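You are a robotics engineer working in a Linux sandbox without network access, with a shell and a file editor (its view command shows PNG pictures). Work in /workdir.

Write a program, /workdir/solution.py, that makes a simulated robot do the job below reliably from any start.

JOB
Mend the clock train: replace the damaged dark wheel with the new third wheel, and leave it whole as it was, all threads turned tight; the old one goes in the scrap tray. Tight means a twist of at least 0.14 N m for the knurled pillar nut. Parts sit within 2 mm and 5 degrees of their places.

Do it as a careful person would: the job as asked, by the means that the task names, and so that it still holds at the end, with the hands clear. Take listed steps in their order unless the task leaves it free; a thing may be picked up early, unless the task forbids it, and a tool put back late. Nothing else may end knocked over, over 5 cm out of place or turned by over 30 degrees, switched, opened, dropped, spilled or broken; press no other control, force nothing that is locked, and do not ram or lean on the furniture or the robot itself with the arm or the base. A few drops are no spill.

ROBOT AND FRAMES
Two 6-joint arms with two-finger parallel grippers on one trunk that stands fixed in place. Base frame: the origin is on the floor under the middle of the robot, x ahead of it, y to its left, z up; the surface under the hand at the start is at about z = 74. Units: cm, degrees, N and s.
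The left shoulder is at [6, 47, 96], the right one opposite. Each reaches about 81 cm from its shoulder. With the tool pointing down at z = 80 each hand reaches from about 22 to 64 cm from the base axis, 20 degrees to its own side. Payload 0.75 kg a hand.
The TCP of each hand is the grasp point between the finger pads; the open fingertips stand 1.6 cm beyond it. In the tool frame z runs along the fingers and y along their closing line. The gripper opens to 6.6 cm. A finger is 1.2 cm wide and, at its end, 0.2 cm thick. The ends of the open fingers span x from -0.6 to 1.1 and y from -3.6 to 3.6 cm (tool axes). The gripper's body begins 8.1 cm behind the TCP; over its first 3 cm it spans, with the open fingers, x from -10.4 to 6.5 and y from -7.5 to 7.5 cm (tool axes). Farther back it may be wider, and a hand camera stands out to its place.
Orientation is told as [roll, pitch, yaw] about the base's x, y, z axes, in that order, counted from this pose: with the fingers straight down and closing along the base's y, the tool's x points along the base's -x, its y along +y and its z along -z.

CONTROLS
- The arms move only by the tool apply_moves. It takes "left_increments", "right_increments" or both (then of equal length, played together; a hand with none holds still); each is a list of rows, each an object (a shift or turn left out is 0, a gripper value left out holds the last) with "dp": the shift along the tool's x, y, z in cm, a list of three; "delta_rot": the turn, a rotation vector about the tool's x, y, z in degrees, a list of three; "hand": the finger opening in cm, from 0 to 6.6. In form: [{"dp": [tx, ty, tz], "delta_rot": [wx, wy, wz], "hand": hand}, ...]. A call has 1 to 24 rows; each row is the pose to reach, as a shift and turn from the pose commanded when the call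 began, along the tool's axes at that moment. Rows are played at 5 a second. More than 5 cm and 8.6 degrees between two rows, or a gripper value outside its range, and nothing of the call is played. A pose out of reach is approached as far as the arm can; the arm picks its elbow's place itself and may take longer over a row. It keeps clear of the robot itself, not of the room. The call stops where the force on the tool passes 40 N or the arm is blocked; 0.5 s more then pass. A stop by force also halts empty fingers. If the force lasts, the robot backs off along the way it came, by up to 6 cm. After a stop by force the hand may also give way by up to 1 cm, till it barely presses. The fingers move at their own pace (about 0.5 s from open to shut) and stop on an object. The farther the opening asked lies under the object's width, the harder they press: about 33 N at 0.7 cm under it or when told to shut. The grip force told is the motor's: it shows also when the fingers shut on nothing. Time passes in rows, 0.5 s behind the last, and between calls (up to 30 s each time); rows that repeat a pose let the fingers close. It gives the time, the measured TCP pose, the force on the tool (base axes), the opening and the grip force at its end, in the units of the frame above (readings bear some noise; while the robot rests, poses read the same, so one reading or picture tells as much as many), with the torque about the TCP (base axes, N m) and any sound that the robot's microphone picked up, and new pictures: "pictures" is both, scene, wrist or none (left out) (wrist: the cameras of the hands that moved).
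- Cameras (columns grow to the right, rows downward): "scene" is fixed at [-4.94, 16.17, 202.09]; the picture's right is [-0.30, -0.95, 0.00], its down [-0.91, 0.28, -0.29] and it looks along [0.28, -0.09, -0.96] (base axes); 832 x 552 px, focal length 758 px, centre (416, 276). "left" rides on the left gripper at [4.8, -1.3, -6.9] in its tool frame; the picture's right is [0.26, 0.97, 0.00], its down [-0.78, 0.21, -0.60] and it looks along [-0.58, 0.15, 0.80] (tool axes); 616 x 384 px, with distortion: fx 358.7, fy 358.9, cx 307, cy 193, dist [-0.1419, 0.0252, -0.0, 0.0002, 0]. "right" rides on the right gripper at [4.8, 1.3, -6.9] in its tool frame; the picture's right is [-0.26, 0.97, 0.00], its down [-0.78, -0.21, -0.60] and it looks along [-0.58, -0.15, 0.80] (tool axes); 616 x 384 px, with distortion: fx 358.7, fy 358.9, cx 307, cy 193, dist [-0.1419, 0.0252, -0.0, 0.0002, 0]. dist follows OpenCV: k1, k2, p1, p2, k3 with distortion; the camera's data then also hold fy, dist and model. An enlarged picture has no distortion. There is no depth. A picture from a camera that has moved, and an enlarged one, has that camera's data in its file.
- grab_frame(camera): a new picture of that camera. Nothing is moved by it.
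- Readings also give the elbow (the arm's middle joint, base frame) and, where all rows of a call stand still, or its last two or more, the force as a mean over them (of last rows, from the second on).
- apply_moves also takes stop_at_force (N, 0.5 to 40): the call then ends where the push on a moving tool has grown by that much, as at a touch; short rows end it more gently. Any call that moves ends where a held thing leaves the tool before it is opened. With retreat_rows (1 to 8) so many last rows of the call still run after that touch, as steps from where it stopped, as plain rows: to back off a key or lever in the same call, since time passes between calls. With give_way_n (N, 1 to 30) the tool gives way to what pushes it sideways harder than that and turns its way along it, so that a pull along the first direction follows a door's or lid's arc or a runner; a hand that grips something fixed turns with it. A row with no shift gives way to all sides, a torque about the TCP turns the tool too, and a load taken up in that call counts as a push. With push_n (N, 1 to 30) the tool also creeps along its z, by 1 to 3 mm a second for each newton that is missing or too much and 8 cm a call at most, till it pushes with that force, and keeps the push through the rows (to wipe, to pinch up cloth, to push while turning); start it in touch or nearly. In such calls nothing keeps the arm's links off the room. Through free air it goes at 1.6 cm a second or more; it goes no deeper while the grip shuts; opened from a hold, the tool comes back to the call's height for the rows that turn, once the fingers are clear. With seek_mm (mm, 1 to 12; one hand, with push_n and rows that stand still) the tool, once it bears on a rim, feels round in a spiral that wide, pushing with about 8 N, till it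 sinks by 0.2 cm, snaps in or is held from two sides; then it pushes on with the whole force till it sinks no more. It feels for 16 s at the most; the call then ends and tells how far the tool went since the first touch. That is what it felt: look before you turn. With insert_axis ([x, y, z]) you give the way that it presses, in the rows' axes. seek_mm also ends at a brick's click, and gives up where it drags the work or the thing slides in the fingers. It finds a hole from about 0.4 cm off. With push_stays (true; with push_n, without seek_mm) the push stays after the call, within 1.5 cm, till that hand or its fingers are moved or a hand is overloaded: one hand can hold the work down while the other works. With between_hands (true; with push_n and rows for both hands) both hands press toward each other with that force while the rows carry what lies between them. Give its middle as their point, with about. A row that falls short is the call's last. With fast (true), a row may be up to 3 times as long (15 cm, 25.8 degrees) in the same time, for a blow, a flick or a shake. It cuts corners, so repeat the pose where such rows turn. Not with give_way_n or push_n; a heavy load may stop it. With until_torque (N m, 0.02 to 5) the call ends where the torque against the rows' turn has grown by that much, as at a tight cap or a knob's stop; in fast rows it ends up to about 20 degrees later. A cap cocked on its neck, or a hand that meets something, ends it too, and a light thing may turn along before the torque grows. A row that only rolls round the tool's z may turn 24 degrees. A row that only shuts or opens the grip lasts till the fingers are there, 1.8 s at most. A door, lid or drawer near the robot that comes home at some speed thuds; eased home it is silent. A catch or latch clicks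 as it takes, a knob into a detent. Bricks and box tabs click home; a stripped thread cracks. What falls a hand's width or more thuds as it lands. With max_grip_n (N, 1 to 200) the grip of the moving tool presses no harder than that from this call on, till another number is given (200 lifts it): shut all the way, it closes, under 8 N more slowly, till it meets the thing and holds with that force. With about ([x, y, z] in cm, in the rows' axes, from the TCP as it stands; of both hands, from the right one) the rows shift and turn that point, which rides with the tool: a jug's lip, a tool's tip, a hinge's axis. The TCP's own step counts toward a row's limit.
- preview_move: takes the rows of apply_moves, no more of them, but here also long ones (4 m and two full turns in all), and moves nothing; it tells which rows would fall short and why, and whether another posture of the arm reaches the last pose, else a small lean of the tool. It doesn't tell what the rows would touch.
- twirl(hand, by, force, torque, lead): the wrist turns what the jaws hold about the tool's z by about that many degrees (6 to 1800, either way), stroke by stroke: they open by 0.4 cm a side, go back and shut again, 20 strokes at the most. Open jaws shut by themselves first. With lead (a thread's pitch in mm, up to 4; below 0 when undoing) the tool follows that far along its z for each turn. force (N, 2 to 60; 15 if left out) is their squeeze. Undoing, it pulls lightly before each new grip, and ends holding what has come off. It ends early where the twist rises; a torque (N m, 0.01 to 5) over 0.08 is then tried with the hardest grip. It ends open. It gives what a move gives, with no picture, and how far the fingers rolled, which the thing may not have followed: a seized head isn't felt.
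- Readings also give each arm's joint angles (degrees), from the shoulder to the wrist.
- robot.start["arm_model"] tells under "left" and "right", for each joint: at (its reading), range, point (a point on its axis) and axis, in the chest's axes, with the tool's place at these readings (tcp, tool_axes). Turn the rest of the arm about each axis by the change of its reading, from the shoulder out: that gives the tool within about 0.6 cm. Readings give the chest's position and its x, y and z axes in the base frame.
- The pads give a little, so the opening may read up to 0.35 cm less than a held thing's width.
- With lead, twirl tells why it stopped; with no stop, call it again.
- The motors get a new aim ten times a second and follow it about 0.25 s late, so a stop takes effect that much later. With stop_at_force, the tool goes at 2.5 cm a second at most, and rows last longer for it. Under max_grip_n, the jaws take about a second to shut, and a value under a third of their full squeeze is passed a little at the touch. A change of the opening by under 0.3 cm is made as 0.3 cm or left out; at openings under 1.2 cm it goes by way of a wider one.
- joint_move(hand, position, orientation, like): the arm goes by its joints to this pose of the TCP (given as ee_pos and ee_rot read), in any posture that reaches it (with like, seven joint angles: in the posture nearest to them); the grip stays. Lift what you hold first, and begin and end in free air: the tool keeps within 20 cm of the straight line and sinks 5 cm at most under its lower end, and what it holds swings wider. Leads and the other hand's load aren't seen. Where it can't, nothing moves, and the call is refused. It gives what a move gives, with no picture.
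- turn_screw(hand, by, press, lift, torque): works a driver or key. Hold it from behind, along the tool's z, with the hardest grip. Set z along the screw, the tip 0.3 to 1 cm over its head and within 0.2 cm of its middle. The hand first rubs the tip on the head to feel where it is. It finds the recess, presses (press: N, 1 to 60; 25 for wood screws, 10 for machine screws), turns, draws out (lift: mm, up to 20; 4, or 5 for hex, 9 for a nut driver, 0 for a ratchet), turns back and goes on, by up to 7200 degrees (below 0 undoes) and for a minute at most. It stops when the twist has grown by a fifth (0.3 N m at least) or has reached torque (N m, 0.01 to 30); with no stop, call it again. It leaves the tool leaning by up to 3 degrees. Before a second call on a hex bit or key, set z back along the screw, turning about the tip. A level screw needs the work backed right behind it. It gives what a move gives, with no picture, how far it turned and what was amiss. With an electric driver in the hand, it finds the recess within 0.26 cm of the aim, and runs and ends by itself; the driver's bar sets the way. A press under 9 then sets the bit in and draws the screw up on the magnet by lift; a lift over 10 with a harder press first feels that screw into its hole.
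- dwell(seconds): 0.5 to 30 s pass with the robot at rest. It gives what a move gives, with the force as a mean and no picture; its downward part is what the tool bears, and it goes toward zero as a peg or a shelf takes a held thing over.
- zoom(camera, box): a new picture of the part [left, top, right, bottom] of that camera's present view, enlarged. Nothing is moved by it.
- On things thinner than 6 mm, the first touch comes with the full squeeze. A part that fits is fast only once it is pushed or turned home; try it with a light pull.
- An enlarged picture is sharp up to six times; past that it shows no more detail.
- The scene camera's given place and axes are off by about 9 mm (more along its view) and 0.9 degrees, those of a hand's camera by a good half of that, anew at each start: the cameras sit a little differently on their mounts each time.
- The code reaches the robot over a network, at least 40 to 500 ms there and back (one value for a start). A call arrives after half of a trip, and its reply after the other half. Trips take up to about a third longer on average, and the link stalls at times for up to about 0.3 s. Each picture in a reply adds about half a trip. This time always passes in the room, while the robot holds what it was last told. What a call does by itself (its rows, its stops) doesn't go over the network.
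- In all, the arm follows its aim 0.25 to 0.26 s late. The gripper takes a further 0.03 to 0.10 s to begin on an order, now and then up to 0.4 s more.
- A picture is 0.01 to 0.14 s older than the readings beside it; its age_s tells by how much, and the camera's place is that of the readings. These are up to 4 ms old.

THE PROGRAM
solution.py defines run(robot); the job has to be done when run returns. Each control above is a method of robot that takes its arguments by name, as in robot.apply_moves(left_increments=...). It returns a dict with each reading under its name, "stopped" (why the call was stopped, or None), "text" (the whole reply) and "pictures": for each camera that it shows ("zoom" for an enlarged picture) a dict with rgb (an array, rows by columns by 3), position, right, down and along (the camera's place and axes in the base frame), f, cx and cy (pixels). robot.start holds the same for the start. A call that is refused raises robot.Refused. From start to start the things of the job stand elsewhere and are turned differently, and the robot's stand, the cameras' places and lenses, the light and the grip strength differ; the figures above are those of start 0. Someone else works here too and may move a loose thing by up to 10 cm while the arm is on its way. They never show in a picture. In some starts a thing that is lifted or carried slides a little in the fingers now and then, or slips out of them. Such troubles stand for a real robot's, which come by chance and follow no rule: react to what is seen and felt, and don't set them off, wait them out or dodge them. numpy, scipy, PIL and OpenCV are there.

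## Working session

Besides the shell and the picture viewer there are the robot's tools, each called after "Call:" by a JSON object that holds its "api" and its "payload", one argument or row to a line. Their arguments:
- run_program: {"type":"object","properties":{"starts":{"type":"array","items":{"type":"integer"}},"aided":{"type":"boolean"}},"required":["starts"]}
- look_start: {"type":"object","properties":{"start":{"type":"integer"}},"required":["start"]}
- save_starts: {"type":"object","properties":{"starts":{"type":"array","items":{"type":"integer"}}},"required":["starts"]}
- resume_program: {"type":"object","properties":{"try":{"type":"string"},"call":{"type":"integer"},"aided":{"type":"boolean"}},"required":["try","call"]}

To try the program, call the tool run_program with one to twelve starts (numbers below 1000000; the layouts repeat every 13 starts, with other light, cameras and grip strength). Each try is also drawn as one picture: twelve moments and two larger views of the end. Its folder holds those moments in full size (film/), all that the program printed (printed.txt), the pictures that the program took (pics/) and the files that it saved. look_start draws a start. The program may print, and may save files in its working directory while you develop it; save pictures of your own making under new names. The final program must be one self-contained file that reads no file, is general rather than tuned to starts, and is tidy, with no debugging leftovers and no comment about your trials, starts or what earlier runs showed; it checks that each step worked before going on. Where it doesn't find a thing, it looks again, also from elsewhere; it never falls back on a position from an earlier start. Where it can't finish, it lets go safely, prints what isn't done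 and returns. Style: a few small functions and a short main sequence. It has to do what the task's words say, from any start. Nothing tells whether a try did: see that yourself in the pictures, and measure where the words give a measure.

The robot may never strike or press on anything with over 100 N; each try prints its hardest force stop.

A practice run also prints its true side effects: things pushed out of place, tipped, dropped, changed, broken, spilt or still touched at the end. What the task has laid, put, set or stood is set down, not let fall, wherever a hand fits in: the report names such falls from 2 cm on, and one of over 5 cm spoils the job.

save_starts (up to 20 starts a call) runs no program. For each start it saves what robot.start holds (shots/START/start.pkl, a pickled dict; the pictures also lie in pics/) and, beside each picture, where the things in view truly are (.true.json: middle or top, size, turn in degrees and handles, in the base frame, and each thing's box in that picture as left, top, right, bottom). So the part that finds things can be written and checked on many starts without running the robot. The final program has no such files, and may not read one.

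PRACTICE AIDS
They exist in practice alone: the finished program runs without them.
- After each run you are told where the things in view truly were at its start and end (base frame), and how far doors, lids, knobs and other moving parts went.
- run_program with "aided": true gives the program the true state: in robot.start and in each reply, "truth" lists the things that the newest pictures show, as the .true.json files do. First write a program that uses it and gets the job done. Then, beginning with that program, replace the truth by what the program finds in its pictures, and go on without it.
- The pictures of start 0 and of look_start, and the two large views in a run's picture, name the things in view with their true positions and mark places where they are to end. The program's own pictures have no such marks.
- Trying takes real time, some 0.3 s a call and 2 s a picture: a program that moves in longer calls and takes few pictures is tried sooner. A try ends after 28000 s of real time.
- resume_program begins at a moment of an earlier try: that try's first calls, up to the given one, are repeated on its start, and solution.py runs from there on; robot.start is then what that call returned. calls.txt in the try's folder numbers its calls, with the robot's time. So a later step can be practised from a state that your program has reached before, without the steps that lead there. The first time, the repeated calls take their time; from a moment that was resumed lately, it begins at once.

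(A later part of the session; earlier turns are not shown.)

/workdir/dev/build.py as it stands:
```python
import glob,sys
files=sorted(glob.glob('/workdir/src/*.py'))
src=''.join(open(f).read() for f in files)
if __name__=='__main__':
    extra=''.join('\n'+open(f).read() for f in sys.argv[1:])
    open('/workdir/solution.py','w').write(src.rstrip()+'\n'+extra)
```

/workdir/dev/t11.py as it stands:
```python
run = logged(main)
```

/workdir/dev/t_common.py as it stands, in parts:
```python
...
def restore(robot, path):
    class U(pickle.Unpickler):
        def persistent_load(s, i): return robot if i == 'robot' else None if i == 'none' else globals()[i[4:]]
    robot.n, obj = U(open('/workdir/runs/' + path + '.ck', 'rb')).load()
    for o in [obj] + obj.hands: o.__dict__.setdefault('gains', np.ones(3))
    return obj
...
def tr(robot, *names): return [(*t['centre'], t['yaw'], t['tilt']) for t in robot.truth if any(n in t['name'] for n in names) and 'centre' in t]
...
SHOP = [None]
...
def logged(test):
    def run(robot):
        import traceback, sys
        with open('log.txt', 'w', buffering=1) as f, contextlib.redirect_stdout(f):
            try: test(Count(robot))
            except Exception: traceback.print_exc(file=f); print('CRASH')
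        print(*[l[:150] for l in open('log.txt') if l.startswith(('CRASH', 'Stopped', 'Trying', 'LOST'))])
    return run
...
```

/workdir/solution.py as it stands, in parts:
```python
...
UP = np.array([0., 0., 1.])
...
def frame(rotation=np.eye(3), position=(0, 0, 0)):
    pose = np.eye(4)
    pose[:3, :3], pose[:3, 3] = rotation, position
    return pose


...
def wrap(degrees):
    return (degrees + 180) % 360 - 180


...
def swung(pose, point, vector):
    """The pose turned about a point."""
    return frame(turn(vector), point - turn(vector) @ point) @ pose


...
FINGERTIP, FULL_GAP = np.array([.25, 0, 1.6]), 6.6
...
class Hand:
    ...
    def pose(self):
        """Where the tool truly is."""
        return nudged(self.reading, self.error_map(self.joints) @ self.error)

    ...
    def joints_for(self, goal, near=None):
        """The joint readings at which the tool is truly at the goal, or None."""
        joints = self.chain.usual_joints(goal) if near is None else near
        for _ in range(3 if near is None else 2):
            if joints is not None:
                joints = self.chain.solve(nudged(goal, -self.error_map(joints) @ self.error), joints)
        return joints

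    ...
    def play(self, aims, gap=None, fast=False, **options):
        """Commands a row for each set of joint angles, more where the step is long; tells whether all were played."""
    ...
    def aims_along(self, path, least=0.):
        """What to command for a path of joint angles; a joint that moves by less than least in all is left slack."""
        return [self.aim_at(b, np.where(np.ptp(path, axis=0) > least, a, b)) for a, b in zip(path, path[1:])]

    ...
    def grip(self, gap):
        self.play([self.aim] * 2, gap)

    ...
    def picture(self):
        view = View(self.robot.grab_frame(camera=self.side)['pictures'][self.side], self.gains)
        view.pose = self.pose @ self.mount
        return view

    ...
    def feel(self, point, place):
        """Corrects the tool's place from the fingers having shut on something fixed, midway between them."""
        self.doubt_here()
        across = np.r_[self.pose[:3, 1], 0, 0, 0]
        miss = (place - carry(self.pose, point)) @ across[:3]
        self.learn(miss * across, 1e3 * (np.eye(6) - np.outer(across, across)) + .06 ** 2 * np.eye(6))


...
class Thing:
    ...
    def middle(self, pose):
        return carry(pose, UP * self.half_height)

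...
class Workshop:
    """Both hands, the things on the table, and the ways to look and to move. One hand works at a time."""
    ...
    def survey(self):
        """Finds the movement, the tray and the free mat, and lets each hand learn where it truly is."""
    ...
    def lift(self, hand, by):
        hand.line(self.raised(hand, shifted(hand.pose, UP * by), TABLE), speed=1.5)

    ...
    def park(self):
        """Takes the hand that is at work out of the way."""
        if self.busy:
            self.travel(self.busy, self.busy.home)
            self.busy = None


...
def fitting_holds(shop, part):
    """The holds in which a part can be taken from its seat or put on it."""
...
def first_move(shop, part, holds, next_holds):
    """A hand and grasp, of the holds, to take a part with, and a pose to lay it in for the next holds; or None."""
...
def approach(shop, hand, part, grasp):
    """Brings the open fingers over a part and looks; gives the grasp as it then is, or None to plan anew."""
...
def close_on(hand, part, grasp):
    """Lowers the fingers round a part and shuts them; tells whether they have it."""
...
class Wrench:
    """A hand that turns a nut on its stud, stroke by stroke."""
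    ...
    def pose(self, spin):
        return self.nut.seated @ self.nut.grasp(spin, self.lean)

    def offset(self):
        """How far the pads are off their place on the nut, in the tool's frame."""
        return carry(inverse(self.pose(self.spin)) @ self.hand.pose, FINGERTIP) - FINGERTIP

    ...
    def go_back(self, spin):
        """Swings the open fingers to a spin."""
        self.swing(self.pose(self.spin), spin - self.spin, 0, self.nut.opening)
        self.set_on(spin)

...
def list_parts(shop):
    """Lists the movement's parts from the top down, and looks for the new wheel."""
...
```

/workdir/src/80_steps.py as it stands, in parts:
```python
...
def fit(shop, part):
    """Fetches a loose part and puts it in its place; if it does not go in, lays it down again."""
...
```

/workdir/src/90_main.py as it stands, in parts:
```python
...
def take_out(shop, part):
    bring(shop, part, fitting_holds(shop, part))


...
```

View /tmp/a.png

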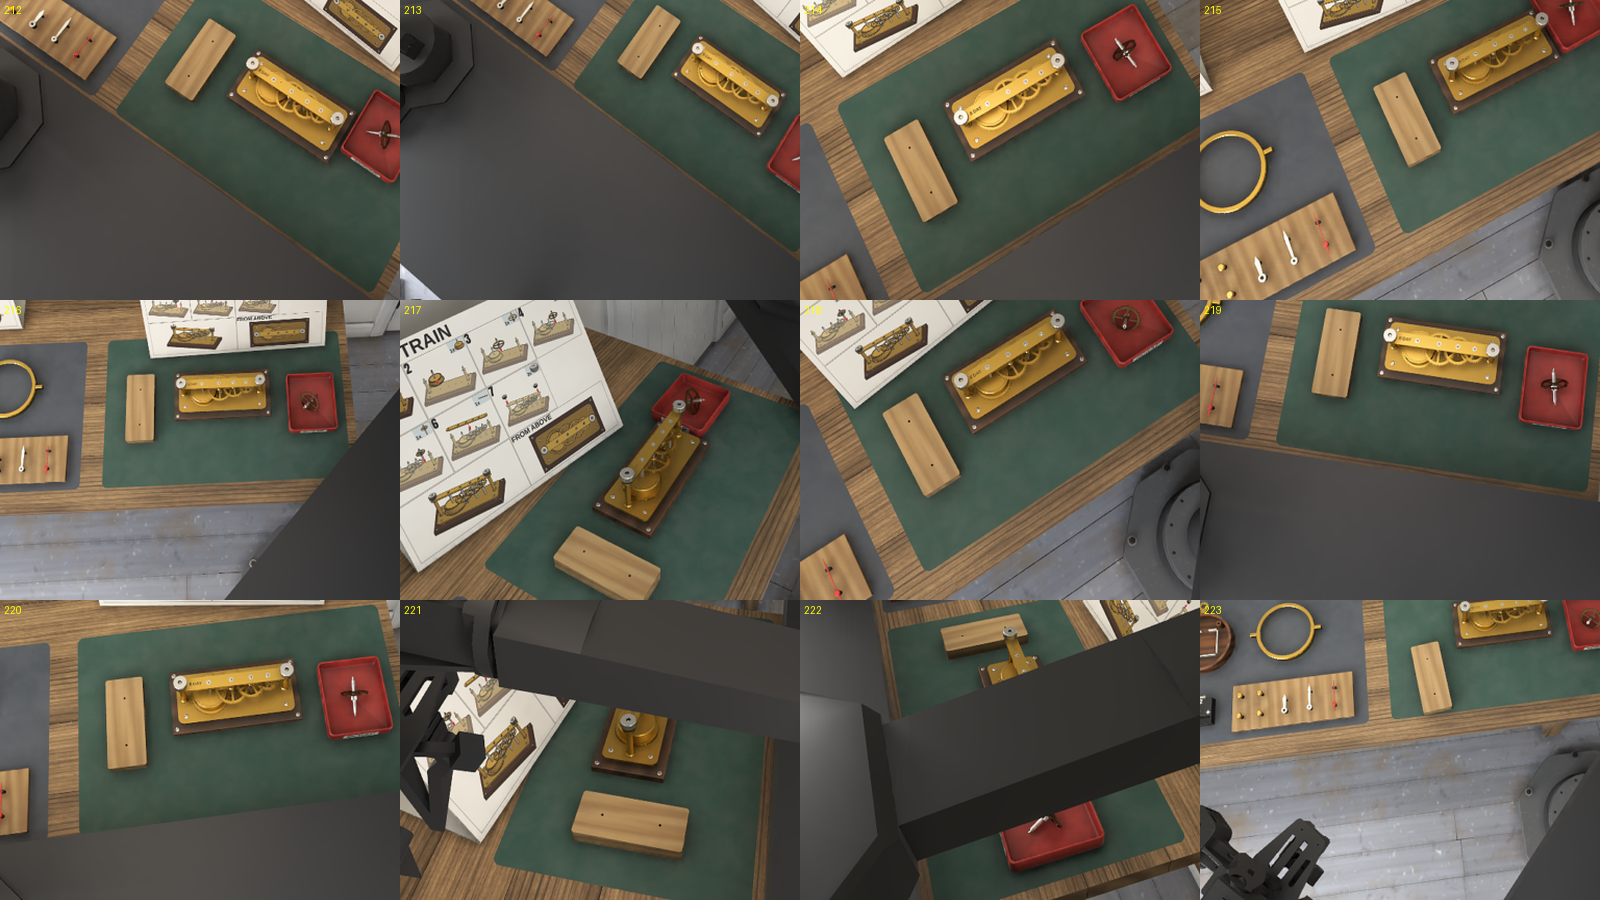

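```bash
cd /workdir && tail -14 runs/063_start212/calls.txt | cut -c1-260; grep -h "tighten" runs/062_start*/log.txt | cut -c1-220 | head -30; grep -n -A10 "'tighten'" dev/t11.py dev/t_common.py | cut -c1-260
```

```text
445 891.5 s apply_moves
446 897.4 s apply_moves
447 900.0 s apply_moves
448 900.8 s apply_moves
449 901.6 s apply_moves
450 903.2 s apply_moves
451 904.0 s joint_move
452 905.5 s apply_moves
453 907.0 s apply_moves
454 907.8 s joint_move
455 908.7 s apply_moves
456 910.3 s apply_moves
457 911.9 s apply_moves
458 916.4 s apply_moves
   tighten False 0.24 T [0.04 0.   0.17] axial 0.17 (41.6, -19.9, 82.7, -82.0, 0) (41.6, -19.9, 82.7, -108.0, 0)
   tighten True 0.15 T [ 0.16 -0.06 -0.01] axial -0.01 (41.6, -19.9, 82.7, -113.0, 0) (41.6, -19.9, 82.7, -113.0, 0)
   tighten True 0.24 T [ 0.16 -0.03  0.03] axial -0.02 (53.9, -7.6, 82.7, -112.0, 0) (53.9, -7.6, 82.7, -113.0, 0)
   tighten True 0.24 T [-0.04 -0.07  0.05] axial 0.05 (41.6, -19.9, 82.7, -70.0, 0) (41.6, -19.9, 82.7, -81.0, 0)
   tighten True 0.24 T [-0.13  0.23  0.1 ] axial 0.00 (53.9, -7.6, 82.7, -141.0, 0) (53.9, -7.6, 82.7, -146.0, 0)
   tighten True 0.24 T [-0.07  0.11  0.05] axial 0.05 (41.6, -19.9, 82.7, -100.0, 0) (41.6, -19.9, 82.7, -101.0, 0)
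   tighten True 0.24 T [ 0.18 -0.09  0.11] axial 0.05 (53.9, -7.6, 82.7, -148.0, 0) (53.9, -7.6, 82.7, -159.0, 0)
   tighten True 0.24 T [0.04 0.13 0.04] axial 0.04 (45.1, -16.4, 82.7, -50.0, 0) (45.1, -16.4, 82.7, -54.0, 0)
   tighten True 0.24 T [ 0.14  0.01 -0.04] axial -0.07 (57.4, -4.1, 82.7, -132.0, 0) (57.4, -4.1, 82.7, -137.0, 0)
   tighten True 0.24 T [ 0.08 -0.17  0.02] axial 0.02 (38.5, -4.7, 82.7, -36.0, 0) (38.5, -4.7, 82.7, -41.0, 0)
   tighten True 0.24 T [ 0.08 -0.11 -0.03] axial -0.03 (38.5, 12.7, 82.7, 1.0, 0) (38.5, 12.7, 82.7, -3.0, 0)
   tighten True 0.24 T [ 0.   -0.12  0.05] axial 0.05 (38.5, -4.7, 82.7, 2.0, 0) (38.5, -4.7, 82.7, 0.0, 0)
   tighten True 0.24 T [0.2  0.08 0.04] axial 0.04 (38.5, 12.7, 82.7, -23.0, 0) (38.5, 12.7, 82.7, -28.0, 0)
   tighten True 0.24 T [0.   0.22 0.05] axial 0.05 (38.5, -4.7, 82.7, -56.0, 0) (38.5, -4.7, 82.7, -59.0, 0)
   tighten True 0.24 T [0.01 0.15 0.04] axial 0.04 (38.5, 12.7, 82.7, 79.0, 0) (38.5, 12.7, 82.7, 76.0, 0)
   tighten True 0.18 T [-0.09  0.01  0.04] axial 0.04 (38.5, -4.7, 82.7, -46.0, 0) (38.5, -4.7, 82.7, -46.0, 0)
   tighten True 0.18 T [ 0.02 -0.05  0.02] axial 0.02 (38.5, 12.7, 82.7, -85.0, 0) (38.5, 12.7, 82.7, -90.0, 0)
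   tighten True 0.24 T [-0.04  0.04 -0.08] axial -0.08 (45.1, -16.4, 82.7, -112.0, 0) (45.1, -16.4, 82.7, -113.0, 0)
   tighten True 0.24 T [-0.18 -0.11 -0.06] axial 0.08 (57.4, -4.1, 82.7, -110.0, 0) (57.4, -4.1, 82.7, -115.0, 0)
   tighten True 0.24 T [-0.1  -0.03 -0.02] axial -0.02 (38.5, -4.7, 82.7, -49.0, 0) (38.5, -4.7, 82.7, -49.0, 0)
   tighten True 0.24 T [ 0.18 -0.01 -0.02] axial -0.02 (38.5, 12.7, 82.7, -24.0, 0) (38.5, 12.7, 82.7, -27.0, 0)
   tighten False 0.24 T [0.02 0.   0.13] axial 0.13 (38.5, -14.7, 82.7, -111.0, 0) (38.5, -14.7, 82.7, -138.0, 0)
   tighten True 0.15 T [-0.15 -0.18 -0.06] axial -0.06 (38.5, -14.7, 82.7, -140.0, 0) (38.5, -14.7, 82.7, -139.0, 0)
   tighten True 0.24 T [0.24 0.04 0.04] axial 0.04 (38.5, 2.7, 82.7, -51.0, 0) (38.5, 2.7, 82.7, -52.0, 0)
dev/t_common.py:96:@wrapm(Wrench, 'tighten')
dev/t_common.py-97-def _(f, s, twist):
dev/t_common.py-98-    near = lambda: (s.hand.picture(), min(tr(s.hand.robot, 'nut') or [(0, 0)], key=lambda t: np.linalg.norm(t[:2] - s.nut.seat[:2, 3])))[1]
dev/t_common.py-99-    b = near(); r = f(s, twist); print('   tighten', r, '%.2f' % twist, 'T', s.hand.torque, 'axial %.2f' % (s.hand.torque @ -s.hand.pose[:3, 2]), b, near()); return r
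dev/t_common.py-100-@wrapm(globals(), 'attempt')
dev/t_common.py-101-def _(f, w, step, part):
dev/t_common.py-102-    print('==', step.__name__, part.name, 't', w.robot.last['time'], time.strftime('%H:%M')); f(w, step, part); checkpoint(w.robot, '%s%d' % (step.__name__, w.parts.index(part)), w)
dev/t_common.py-103-@wrapm(globals(), 'fetch')
dev/t_common.py-104-def _(f, w, part):
dev/t_common.py-105-    h = w.busy if w.busy and w.busy.part is part else f(w, part); checkpoint(w.robot, 'held%d' % w.parts.index(part), w); return h
dev/t_common.py-106-main = run
```

```bash
cd /workdir && cat dev/t_common.py | cut -c1-230 | sed -n '1,60p;106,130p'; cat dev/t19.py | cut -c1-200; grep CHECKPOINT runs/062_start187/log.txt | tail -2;  grep CHECKPOINT runs/062_start176/log.txt | tail -2; grep CHECKPOINT runs/062_start183/log.txt | tail -1
```

```text
import pickle, time
np.set_printoptions(precision=2, suppress=True, linewidth=200)
class Count:
    def __init__(s, robot, n=0): s.__dict__.update(r=robot, n=n, start=robot.start, Refused=robot.Refused, last=robot.start, truth={})
    def __getattr__(s, k):
        f = getattr(s.r, k)
        def g(**kw):
            s.n += 1; r = f(**kw)
            if 'time' in r: s.last = r
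            if 'pictures' in r and r['pictures']: s.truth = r.get('truth', [])
            x = [l for l in r['text'].split('\n') if not l.startswith(('left', 'right', 'chest', 'time'))]
            if 'first touch: ' in r['text']: s.went = eval(r['text'].split('first touch: ')[1].split(']')[0] + ']')
            if x and k not in ('grab_frame', 'zoom'): print('   >>', ' | '.join(x).replace('; the commanded pose is now the measured one', '')[:200])
            return r
        return g
class Pk(pickle.Pickler):
    def persistent_id(s, o):
        if isinstance(o, Count): return 'robot'
        if isinstance(o, (Fit, View)): return 'none'
        if isinstance(o, type) and o.__name__ in globals() and globals()[o.__name__] is o and o.__module__ == Hand.__module__: return 'cls:' + o.__name__
def checkpoint(robot, name, obj):
    with open(name + '.ck', 'wb') as f: Pk(f).dump((robot.n, obj))
    print('CHECKPOINT', name, 'call', robot.n, 't', robot.last['time'])
def restore(robot, path):
    class U(pickle.Unpickler):
        def persistent_load(s, i): return robot if i == 'robot' else None if i == 'none' else globals()[i[4:]]
    robot.n, obj = U(open('/workdir/runs/' + path + '.ck', 'rb')).load()
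    for o in [obj] + obj.hands: o.__dict__.setdefault('gains', np.ones(3))
    return obj
KEEP = [0]
def keep(tag, view, **k):
    KEEP[0] += 1
    pickle.dump(dict(tag=tag, rgb=view.rgb.clip(0, 255).astype(np.uint8), valid=view.valid, f=view.f, centre=view.centre, vpose=view.pose, **k), open('k%03d_%s.pkl' % (KEEP[0], tag), 'wb'))
    return KEEP[0]
def tr(robot, *names): return [(*t['centre'], t['yaw'], t['tilt']) for t in robot.truth if any(n in t['name'] for n in names) and 'centre' in t]
def trp(h, part):
    T = tr(h.robot, *short(part)); c = part.middle(h.pose @ h.hold); W = h.robot.W if 'W' in h.robot.__dict__ else None
    if not T or W is None: return ''
    t = min(T, key=lambda t: np.linalg.norm(carry(W, t[:3]) - c)); return 'err(tool) %s tilt %s' % (h.pose[:3, :3].T @ (carry(W, t[:3]) - c), t[4])
def short(p): return {'new': ['third'], 'damaged': ['damaged'], 'escape': ['escape'], 'train': ['bridge'], 'centre': ['centre']}.get(p.name.split()[0], ['nut'])
def wrapm(owner, name):
    def deco(w):
        f = getattr(owner, name) if not isinstance(owner, dict) else owner[name]
        def g(*a, **k): return w(f, *a, **k)
        if isinstance(owner, dict): owner[name] = g
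        else: setattr(owner, name, g)
    return deco
FITS = []
Hand.torque = property(lambda h: np.array(h.reply[h.side + '_ft_torque']))
@wrapm(Fit, '__init__')
def _(f, s, *a, **k): f(s, *a, **k); FITS.append(s); del FITS[:-8]
@wrapm(Hand, 'sight')
def _(f, h, view, shape):
    FITS.clear(); before = h.pose; ok = f(h, view, shape); fit = max(FITS, key=lambda e: e.merit)
    n = keep('look', view, side=h.side, pose=h.pose, mount=h.mount, gap=h.gap, hold=h.hold, part=h.part and h.part.name, solids=shape.solids, truth=h.robot.truth)
    print('  sight k%d' % n, h.side[0], 't', h.robot.last['time'], ok, difference(h.pose, before), 'sup %.2f n %d' % (fit.support, fit.count), 'sd', np.sqrt(np.diag(fit.doubt))[:3]); return ok
@wrapm(Hand, 'find_mount')
def _(f, h, views):
    FITS.clear(); before = h.mount; ok = f(h, views); print('  mount', h.side, ok, difference(h.mount, before), 'sup %.2f' % max(e.support for e in FITS)); return ok
@wrapm(Hand, 'gauge')
main = run
def go_on(robot, path):
    w = SHOP[0] = restore(robot, path); w.parts[4].worn = True
    check_train(w); mend(w); w.park()
@wrapm(Hand, 'feel')
def _(f, h, point, place):
    b = h.pose; m = (place - carry(b, point)) @ b[:3, 1]; f(h, point, place); h.felt = '%.2f>%.2f' % (m, (place - carry(h.pose, point)) @ b[:3, 1])
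@wrapm(Hand, 'play')
def _(f, h, aims, *a, **k):
    if 'seek_mm' not in k: return f(h, aims, *a, **k)
    out = unit((h.part.seat[:3, 3] - h.chain.shoulder) * [1, 1, 0]); B = np.array([out, np.cross(UP, out), UP])
    where = lambda: B @ (h.pose @ h.hold - h.part.seat)[:3, 3]
    print(' SEEK from', where(), 'F', h.force, 'lag', (h.aim - h.joints)[:3]); t = h.robot.last['time']; h.robot.went = None
    r = f(h, aims, *a, **k); h.robot.grab_frame(camera=h.side)
    print('   touch', where() - B @ h.robot.went if h.robot.went else None, 'end', where(), 'dt %.1f' % (h.robot.last['time'] - t), 'stopped', not r, 'F', h.force, trp(h, h.part)); return r
@wrapm(Hand, 'stay')
def _(f, h):
    p, t = h.pose, h.robot.last['time']; f(h); print('   stay', difference(h.pose, p)[:3], 'dt %.1f' % (h.robot.last['time'] - t), 'F', h.force)

@wrapm(Wheel, 'standing_pose')
def _(f, s, view):
    p = f(s, view)
    if s.key == 'centre' and len(view) == 1: print('  train k%d' % keep('train', view[0], seat=s.seat, fitted=[q.name for q in SHOP[0].parts if q.fitted], truth=SHOP[0].robot.truth, W=SHOP[0].robot.__dict__.get('W')))
    print('  stands', s.name, '%.1f' % angle(p[0][:3, 2], UP), '%.2f' % p[1]); return p
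@wrapm(globals(), 'straighten')
def T(robot): return [(np.round(t[:3], 1), t[3], t[4]) for t in tr(robot, 'bridge')]
SPY = [False]
@wrapm(Hand, 'follow')
def _(f, h, path, *a, **k):
    if not SPY[0] or not h.part: return f(h, path, *a, **k)
    if len(path) == 9 and k.get('speed') == 1:
        for part in (path[:1], path[1:3], path[3:5], path[5:7], path[7:]): r = f(h, part, *a, **k); keep('turn', h.picture()); state(h, ' arc'); print('     ', T(h.robot))
        return r
    r = f(h, path, *a, **k)
    if k.get('speed', 1.5) == 1.5: keep('turn', h.picture()); state(h, ' mv'); print('     ', T(h.robot))
    return r
def test(robot):
    w = SHOP[0] = restore(robot, CK); w.parts[4].worn = True; b = w.parts[2]; b.astray = True
    for k in range(5):
        if k == 3: w.hands = w.hands[1:] if w.park() is None else 0
        m = turning_move(w, b, [(0, hand, 0, end) for hand in w.hands for end in (-6.5, 6.5)]); print('MOVE', m and (m[0].side, carry(m[1], FINGERTIP), carry(m[2], FINGERTIP)), b.middle(b.pose))
        SPY[0] = True
        try: turn_over(w, b)
        finally: SPY[0] = False
        print('AFTER', b.flipped, b.middle(b.pose), bearing(b.pose[:3, 0]), T(robot), 't', robot.last['time'])
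    w.park()
CK = '056_start169/take_out2'
run = logged(test)
CHECKPOINT held0 call 584 t 1044.7
CHECKPOINT fit0 call 628 t 1160.3
CHECKPOINT held0 call 713 t 1354.3
CHECKPOINT fit0 call 791 t 1588.1
CHECKPOINT fit0 call 496 t 907.0
```

```bash
cd /workdir && cat > dev/t21.py <<'EOF'
# break-away twist of the nuts: CK None = untouched nuts at the start
def probe(w, nut):
    hand, grasp, _ = first_move(w, nut, fitting_holds(w, nut), fitting_holds(w, nut))
    close_on(hand, nut, approach(w, hand, nut, grasp)); s = Wrench(w, hand, nut); hand.feel(FINGERTIP, nut.middle(nut.seated))
    if s.ends[1] - s.spin < 60: s.go_back(s.ends[1] - 70); hand.grip(0)
    near = lambda: (hand.picture(), min(tr(hand.robot, 'nut') or [(0, 0, 0, 0)], key=lambda t: np.linalg.norm(t[:2] - nut.seat[:2, 3])))[1][3]
    a0, s0, out = near(), s.spin, []
    start = s.pose(s0) @ frame(position=s.offset() * [1, 0, 1]); path = [hand.joints]
    for k in range(0, 16):
        path.append(hand.joints_for(swung(start, nut.seat[:3, 3], UP * k * 1.5), path[-1]))
    for aim in hand.aims_along(path, 1.5):
        hand.play([aim] * 2, 0); out.append('%.2f/%d' % (hand.torque[2], wrap(near() - a0)))
    print('PROBE', nut.name, 'lean', s.lean, 'squeeze', hand.squeeze, *out)
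    hand.grip(nut.opening); w.lift(hand, 5)
def test(robot):
    if CK: w = SHOP[0] = restore(robot, CK)
    else:
        w = Workshop(robot); w.survey(); list_parts(w)
    for nut in w.parts[:2]: probe(w, nut)
    w.park()
CK = None
run = logged(test)
EOF
python3 dev/build.py dev/t_common.py dev/t11.py dev/t21.py
```

```text
(no output)
```

Call:
{"api": "run_program", "payload": {
  "starts": [176,187],
  "aided": true
}}

```text
start 176: the program ran to its end; ended at 144 s after 103 calls; force stops 0; side effects: none; picture: runs/064_start176/film.png
truly, at the start (base frame, cm): spring barrel middle [50.7, -10.8, 78.9], turned -135.0 degrees; centre wheel middle [48.1, -13.5, 78.9], turned -135.0 degrees; third wheel middle [42.4, -2.4, 75.7], turned -130.0 degrees; escape wheel middle [43.8, -17.8, 78.9], turned -135.0 degrees; train bridge middle [47.7, -13.8, 81.8], turned -135.0 degrees; knurled pillar nut middle [53.9, -7.6, 82.7], turned -135.0 degrees; knurled pillar nut middle [41.6, -19.9, 82.7], turned -135.0 degrees; damaged dark wheel middle [45.8, -15.8, 78.9], turned -135.0 degrees; scrap top [36.9, -27.3, 74.4], turned 47.0 degrees; scrap tray middle [36.9, -27.3, 75.2], turned 47.0 degrees; wheel block middle [59.4, 1.4, 75.0], turned -135.0 degrees
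truly, at the end (base frame, cm): spring barrel middle [50.7, -10.8, 78.9], turned -135.0 degrees; centre wheel middle [48.1, -13.5, 78.9], turned -135.0 degrees; third wheel middle [42.4, -2.4, 75.7], turned -130.0 degrees; escape wheel middle [43.8, -17.8, 78.9], turned -135.0 degrees; train bridge middle [47.7, -13.8, 81.8], turned -135.0 degrees; knurled pillar nut middle [53.9, -7.6, 82.7], turned -112.0 degrees; knurled pillar nut middle [41.6, -19.9, 82.7], turned -113.0 degrees; damaged dark wheel middle [45.8, -15.8, 78.9], turned -135.0 degrees; scrap top [36.9, -27.3, 74.4], turned 47.0 degrees; scrap tray middle [36.9, -27.3, 75.2], turned 47.0 degrees

start 187: the program ran to its end; ended at 109 s after 98 calls; force stops 0; side effects: none; picture: runs/064_start187/film.png
truly, at the start (base frame, cm): spring barrel middle [38.5, -1.8, 78.9], turned -90.0 degrees; centre wheel middle [38.5, -5.5, 78.9], turned -90.0 degrees; third wheel middle [33.7, 23.4, 75.7], turned 78.0 degrees; escape wheel middle [38.5, -11.6, 78.9], turned -90.0 degrees; train bridge middle [38.5, -6.0, 81.8], turned -90.0 degrees; knurled pillar nut middle [38.5, 2.7, 82.7], turned -90.0 degrees; knurled pillar nut middle [38.5, -14.7, 82.7], turned -90.0 degrees; damaged dark wheel middle [38.5, -8.7, 78.9], turned -90.0 degrees; scrap top [35.5, -26.5, 74.4], turned -90.0 degrees; wheel block middle [36.0, 13.0, 75.0], turned -90.0 degrees; scrap tray middle [35.5, -26.5, 75.2], turned -90.0 degrees; sweep hand middle [25.5, 33.5, 76.1], turned -90.0 degrees; leaflet middle [65.5, -8.2, 87.3], turned -99.0 degrees; long clock hand middle [25.8, 39.0, 76.0], turned -90.0 degrees; hands board middle [25.7, 43.0, 75.0], turned -90.0 degrees; short clock hand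 middle [24.9, 44.5, 76.0], turned -90.0 degrees
truly, at the end (base frame, cm): spring barrel middle [38.5, -1.8, 78.9], turned -90.0 degrees; centre wheel middle [38.5, -5.5, 78.9], turned -90.0 degrees; third wheel middle [33.7, 23.4, 75.7], turned 78.0 degrees; escape wheel middle [38.5, -11.6, 78.9], turned -90.0 degrees; train bridge middle [38.5, -6.0, 81.8], turned -90.0 degrees; knurled pillar nut middle [38.5, 2.7, 82.7], turned -68.0 degrees; knurled pillar nut middle [38.5, -14.7, 82.7], turned -67.0 degrees; damaged dark wheel middle [38.5, -8.7, 78.9], turned -90.0 degrees; scrap top [35.5, -26.5, 74.4], turned -90.0 degrees; glazed clock bezel middle [42.0, 44.5, 74.7], turned -90.0 degrees; hour stud middle [27.9, 49.8, 76.1], turned -90.0 degrees; wooden clock case middle [42.8, 63.5, 75.1], turned -90.0 degrees; short clock hand middle [24.9, 44.5, 76.0], turned -90.0 degrees; hour stud middle [23.5, 49.8, 76.1], turned -90.0 degrees; long clock hand middle [25.8, 39.0, 76.0], turned -90.0 degrees; leaflet middle [66.3, 63.5, 87.3], turned -90.0 degrees
```

```bash
cd /workdir && grep -h -E "PROBE|CRASH|Error" runs/064_start*/log.txt | cut -c1-300; sed -i "s#^CK = None#CK = '062_start187/fit0'#" dev/t21.py; python3 dev/build.py dev/t_common.py dev/t11.py dev/t21.py
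```

```text
PROBE first pillar nut lean 23 squeeze 33.3 0.00/0 -0.12/1 -0.11/3 -0.09/4 -0.09/6 -0.04/8 -0.06/9 -0.08/11 0.00/12 -0.05/14 -0.02/15 -0.02/17 -0.07/19 -0.02/20 -0.04/22 -0.08/23
PROBE second pillar nut lean 0 squeeze 33.3 -0.11/0 -0.08/2 -0.06/3 -0.06/4 -0.15/6 -0.09/7 -0.08/9 -0.08/10 -0.09/12 -0.06/13 -0.05/15 -0.05/16 -0.04/18 -0.03/19 -0.06/21 -0.05/22
PROBE first pillar nut lean 0 squeeze 33.4 -0.13/0 -0.11/1 -0.11/3 -0.08/5 -0.10/6 -0.10/8 -0.08/9 -0.08/11 -0.07/12 -0.10/13 -0.07/15 -0.07/16 -0.06/18 -0.08/19 -0.06/21 -0.08/22
PROBE second pillar nut lean 0 squeeze 33.0 0.00/0 -0.11/1 -0.13/2 -0.08/4 -0.11/6 -0.08/7 -0.07/9 -0.07/11 -0.09/12 -0.09/13 -0.07/15 -0.04/17 -0.10/17 -0.03/19 -0.11/21 -0.02/23
```

Call:
{"api": "resume_program", "payload": {
  "try": "062_start187",
  "call": 628,
  "aided": true
}}

```text
start 187: the program ran to its end; ended at 1238 s after 84 calls; force stops 0; side effects: none; picture: runs/065_start187/film.png
truly, at the start (base frame, cm): spring barrel middle [38.5, -1.8, 78.9], turned -90.0 degrees; centre wheel middle [38.5, -5.5, 78.9], turned -90.0 degrees; third wheel middle [33.7, 23.4, 75.7], turned 78.0 degrees; escape wheel middle [38.5, -11.6, 78.9], turned -90.0 degrees; train bridge middle [38.5, -6.0, 81.8], turned -90.0 degrees; knurled pillar nut middle [38.5, 2.7, 82.7], turned -90.0 degrees; knurled pillar nut middle [38.5, -14.7, 82.7], turned -90.0 degrees; damaged dark wheel middle [38.5, -8.7, 78.9], turned -90.0 degrees; scrap top [35.5, -26.5, 74.4], turned -90.0 degrees; wheel block middle [36.0, 13.0, 75.0], turned -90.0 degrees; scrap tray middle [35.5, -26.5, 75.2], turned -90.0 degrees; sweep hand middle [25.5, 33.5, 76.1], turned -90.0 degrees; leaflet middle [65.5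, -8.2, 87.3], turned -99.0 degrees; long clock hand middle [25.8, 39.0, 76.0], turned -90.0 degrees; hands board middle [25.7, 43.0, 75.0], turned -90.0 degrees; short clock hand middle [24.9, 44.5, 76.0], turned -90.0 degrees
truly, at the end (base frame, cm): spring barrel middle [38.5, -1.8, 78.9], turned -90.0 degrees; centre wheel middle [38.5, -5.5, 78.9], turned -90.0 degrees; third wheel middle [38.5, -8.8, 78.9], turned -10.0 degrees; escape wheel middle [38.5, -11.6, 78.9], turned 41.0 degrees; train bridge middle [38.5, -6.0, 81.8], turned -90.0 degrees; knurled pillar nut middle [38.5, 2.7, 82.7], turned -38.0 degrees; knurled pillar nut middle [38.5, -14.7, 82.7], turned -116.0 degrees; damaged dark wheel middle [35.3, -26.3, 76.1], turned -126.0 degrees; scrap top [35.5, -26.5, 74.4], turned -90.0 degrees; glazed clock bezel middle [42.0, 44.5, 74.7], turned -90.0 degrees; hour stud middle [27.9, 49.8, 76.1], turned -90.0 degrees; short clock hand middle [24.9, 44.5, 76.0], turned -90.0 degrees; wooden clock case middle [42.8, 63.5, 75.1], turned -90.0 degrees; hour stud middle [23.5, 49.8, 76.1], turned -90.0 degrees; long clock hand middle [25.8, 39.0, 76.0], turned -90.0 degrees; leaflet middle [66.3, 63.5, 87.3], turned -90.0 degrees
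```

```bash
cd /workdir && grep -h -E "PROBE|CRASH|Error" runs/065_start*/log.txt | cut -c1-300; sed -i "s#^CK = .*#CK = '062_start176/fit0'#" dev/t21.py; python3 dev/build.py dev/t_common.py dev/t11.py dev/t21.py
```

```text
PROBE first pillar nut lean 0 squeeze 32.9 0.06/0 -0.15/0 -0.16/1 -0.12/1 -0.18/1 -0.16/1 -0.21/1 -0.19/3 -0.19/4 -0.22/5 -0.18/7 -0.14/9 -0.13/10 -0.17/11 -0.09/13 -0.14/14
PROBE second pillar nut lean 0 squeeze 33.0 0.10/0 -0.21/2 -0.21/3 -0.19/5 -0.18/6 -0.19/8 -0.11/9 -0.14/10 -0.10/12 -0.09/14 -0.09/15 -0.08/17 -0.11/18 -0.10/20 -0.08/21 -0.03/23
```

Call:
{"api": "resume_program", "payload": {
  "try": "062_start176",
  "call": 791,
  "aided": true
}}

```text
start 176: the program ran to its end; ended at 1695 s after 88 calls; force stops 0; side effects: none; picture: runs/066_start176/film.png
truly, at the start (base frame, cm): spring barrel middle [50.7, -10.8, 78.9], turned -135.0 degrees; centre wheel middle [48.1, -13.5, 78.9], turned -135.0 degrees; third wheel middle [42.4, -2.4, 75.7], turned -130.0 degrees; escape wheel middle [43.8, -17.8, 78.9], turned -135.0 degrees; train bridge middle [47.7, -13.8, 81.8], turned -135.0 degrees; knurled pillar nut middle [53.9, -7.6, 82.7], turned -135.0 degrees; knurled pillar nut middle [41.6, -19.9, 82.7], turned -135.0 degrees; damaged dark wheel middle [45.8, -15.8, 78.9], turned -135.0 degrees; scrap top [36.9, -27.3, 74.4], turned 47.0 degrees; scrap tray middle [36.9, -27.3, 75.2], turned 47.0 degrees; wheel block middle [59.4, 1.4, 75.0], turned -135.0 degrees
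truly, at the end (base frame, cm): spring barrel middle [50.7, -10.8, 78.9], turned -135.0 degrees; centre wheel middle [48.1, -13.5, 78.9], turned -125.0 degrees; third wheel middle [45.8, -15.8, 78.9], turned -11.0 degrees; escape wheel middle [43.8, -17.7, 78.9], turned 177.0 degrees; train bridge middle [47.8, -13.8, 81.8], turned -135.0 degrees; knurled pillar nut middle [53.9, -7.6, 82.7], turned -101.0 degrees; knurled pillar nut middle [41.6, -19.9, 82.7], turned -99.0 degrees; damaged dark wheel middle [36.7, -27.4, 76.1], turned 162.0 degrees; scrap top [36.9, -27.3, 74.4], turned 47.0 degrees; scrap tray middle [36.9, -27.3, 75.2], turned 47.0 degrees
```

```bash
cd /workdir && grep -h -E "PROBE|CRASH|Error" runs/066_start*/log.txt | cut -c1-300; cp keep/final_063.py solution.py
```

```text
PROBE first pillar nut lean 30 squeeze 33.2 0.01/0 -0.09/0 -0.08/0 -0.07/0 -0.06/1 -0.13/1 -0.14/1 -0.12/1 -0.12/3 -0.10/3 -0.16/5 -0.13/6 -0.13/7 -0.13/9 -0.09/11 -0.12/12
PROBE second pillar nut lean 0 squeeze 33.1 0.04/0 -0.11/0 -0.14/0 -0.19/0 -0.17/0 -0.21/1 -0.20/1 -0.24/2 -0.18/3 -0.21/5 -0.14/7 -0.19/7 -0.17/10 -0.13/10 -0.10/12 -0.16/14
```

```bash
cd /workdir; cat > dev/t22.py <<'EOF'
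# twist against angle: untouched nut, then the same nut after take-out and refit
def probe(w, nut, tag, legs):
    hand, grasp, _ = first_move(w, nut, fitting_holds(w, nut), fitting_holds(w, nut))
    close_on(hand, nut, approach(w, hand, nut, grasp)); s = Wrench(w, hand, nut); hand.feel(FINGERTIP, nut.middle(nut.seated))
    s.go_back(np.mean(s.ends) - 20); hand.grip(0)
    near = lambda: (hand.picture(), min(tr(hand.robot, 'nut') or [(0, 0, 0, 0)], key=lambda t: np.linalg.norm(t[:2] - nut.seat[:2, 3])))[1][3]
    a0, s0 = near(), s.spin
    start = s.pose(s0) @ frame(position=s.offset() * [1, 0, 1])
    for leg in legs:
        path, out = [hand.joints], []
        for k in leg: path.append(hand.joints_for(swung(start, nut.seat[:3, 3], UP * k), path[-1]))
        for aim in hand.aims_along(path, 1.5):
            hand.play([aim] * 6, 0); out.append('%.2f/%d' % (hand.torque[2], wrap(near() - a0)))
        print('PROBE', tag, 'lean', s.lean, 'sq', round(hand.squeeze), 'gap', hand.gap, *out)
    hand.grip(nut.opening); w.lift(hand, 5)
def test(robot):
    w = Workshop(robot); w.survey(); list_parts(w); nut = w.parts[0]
    probe(w, nut, 'old', [np.arange(0, 46, 3)])
    nut.undone = 45 / 360
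    take_out(w, nut); fit(w, nut)
    probe(w, nut, 'new', [np.arange(0, 55, 3), np.arange(51, -13, -3)])
    w.park()
run = logged(test)
EOF
python3 dev/build.py dev/t_common.py dev/t11.py dev/t22.py
```

```text
(no output)
```

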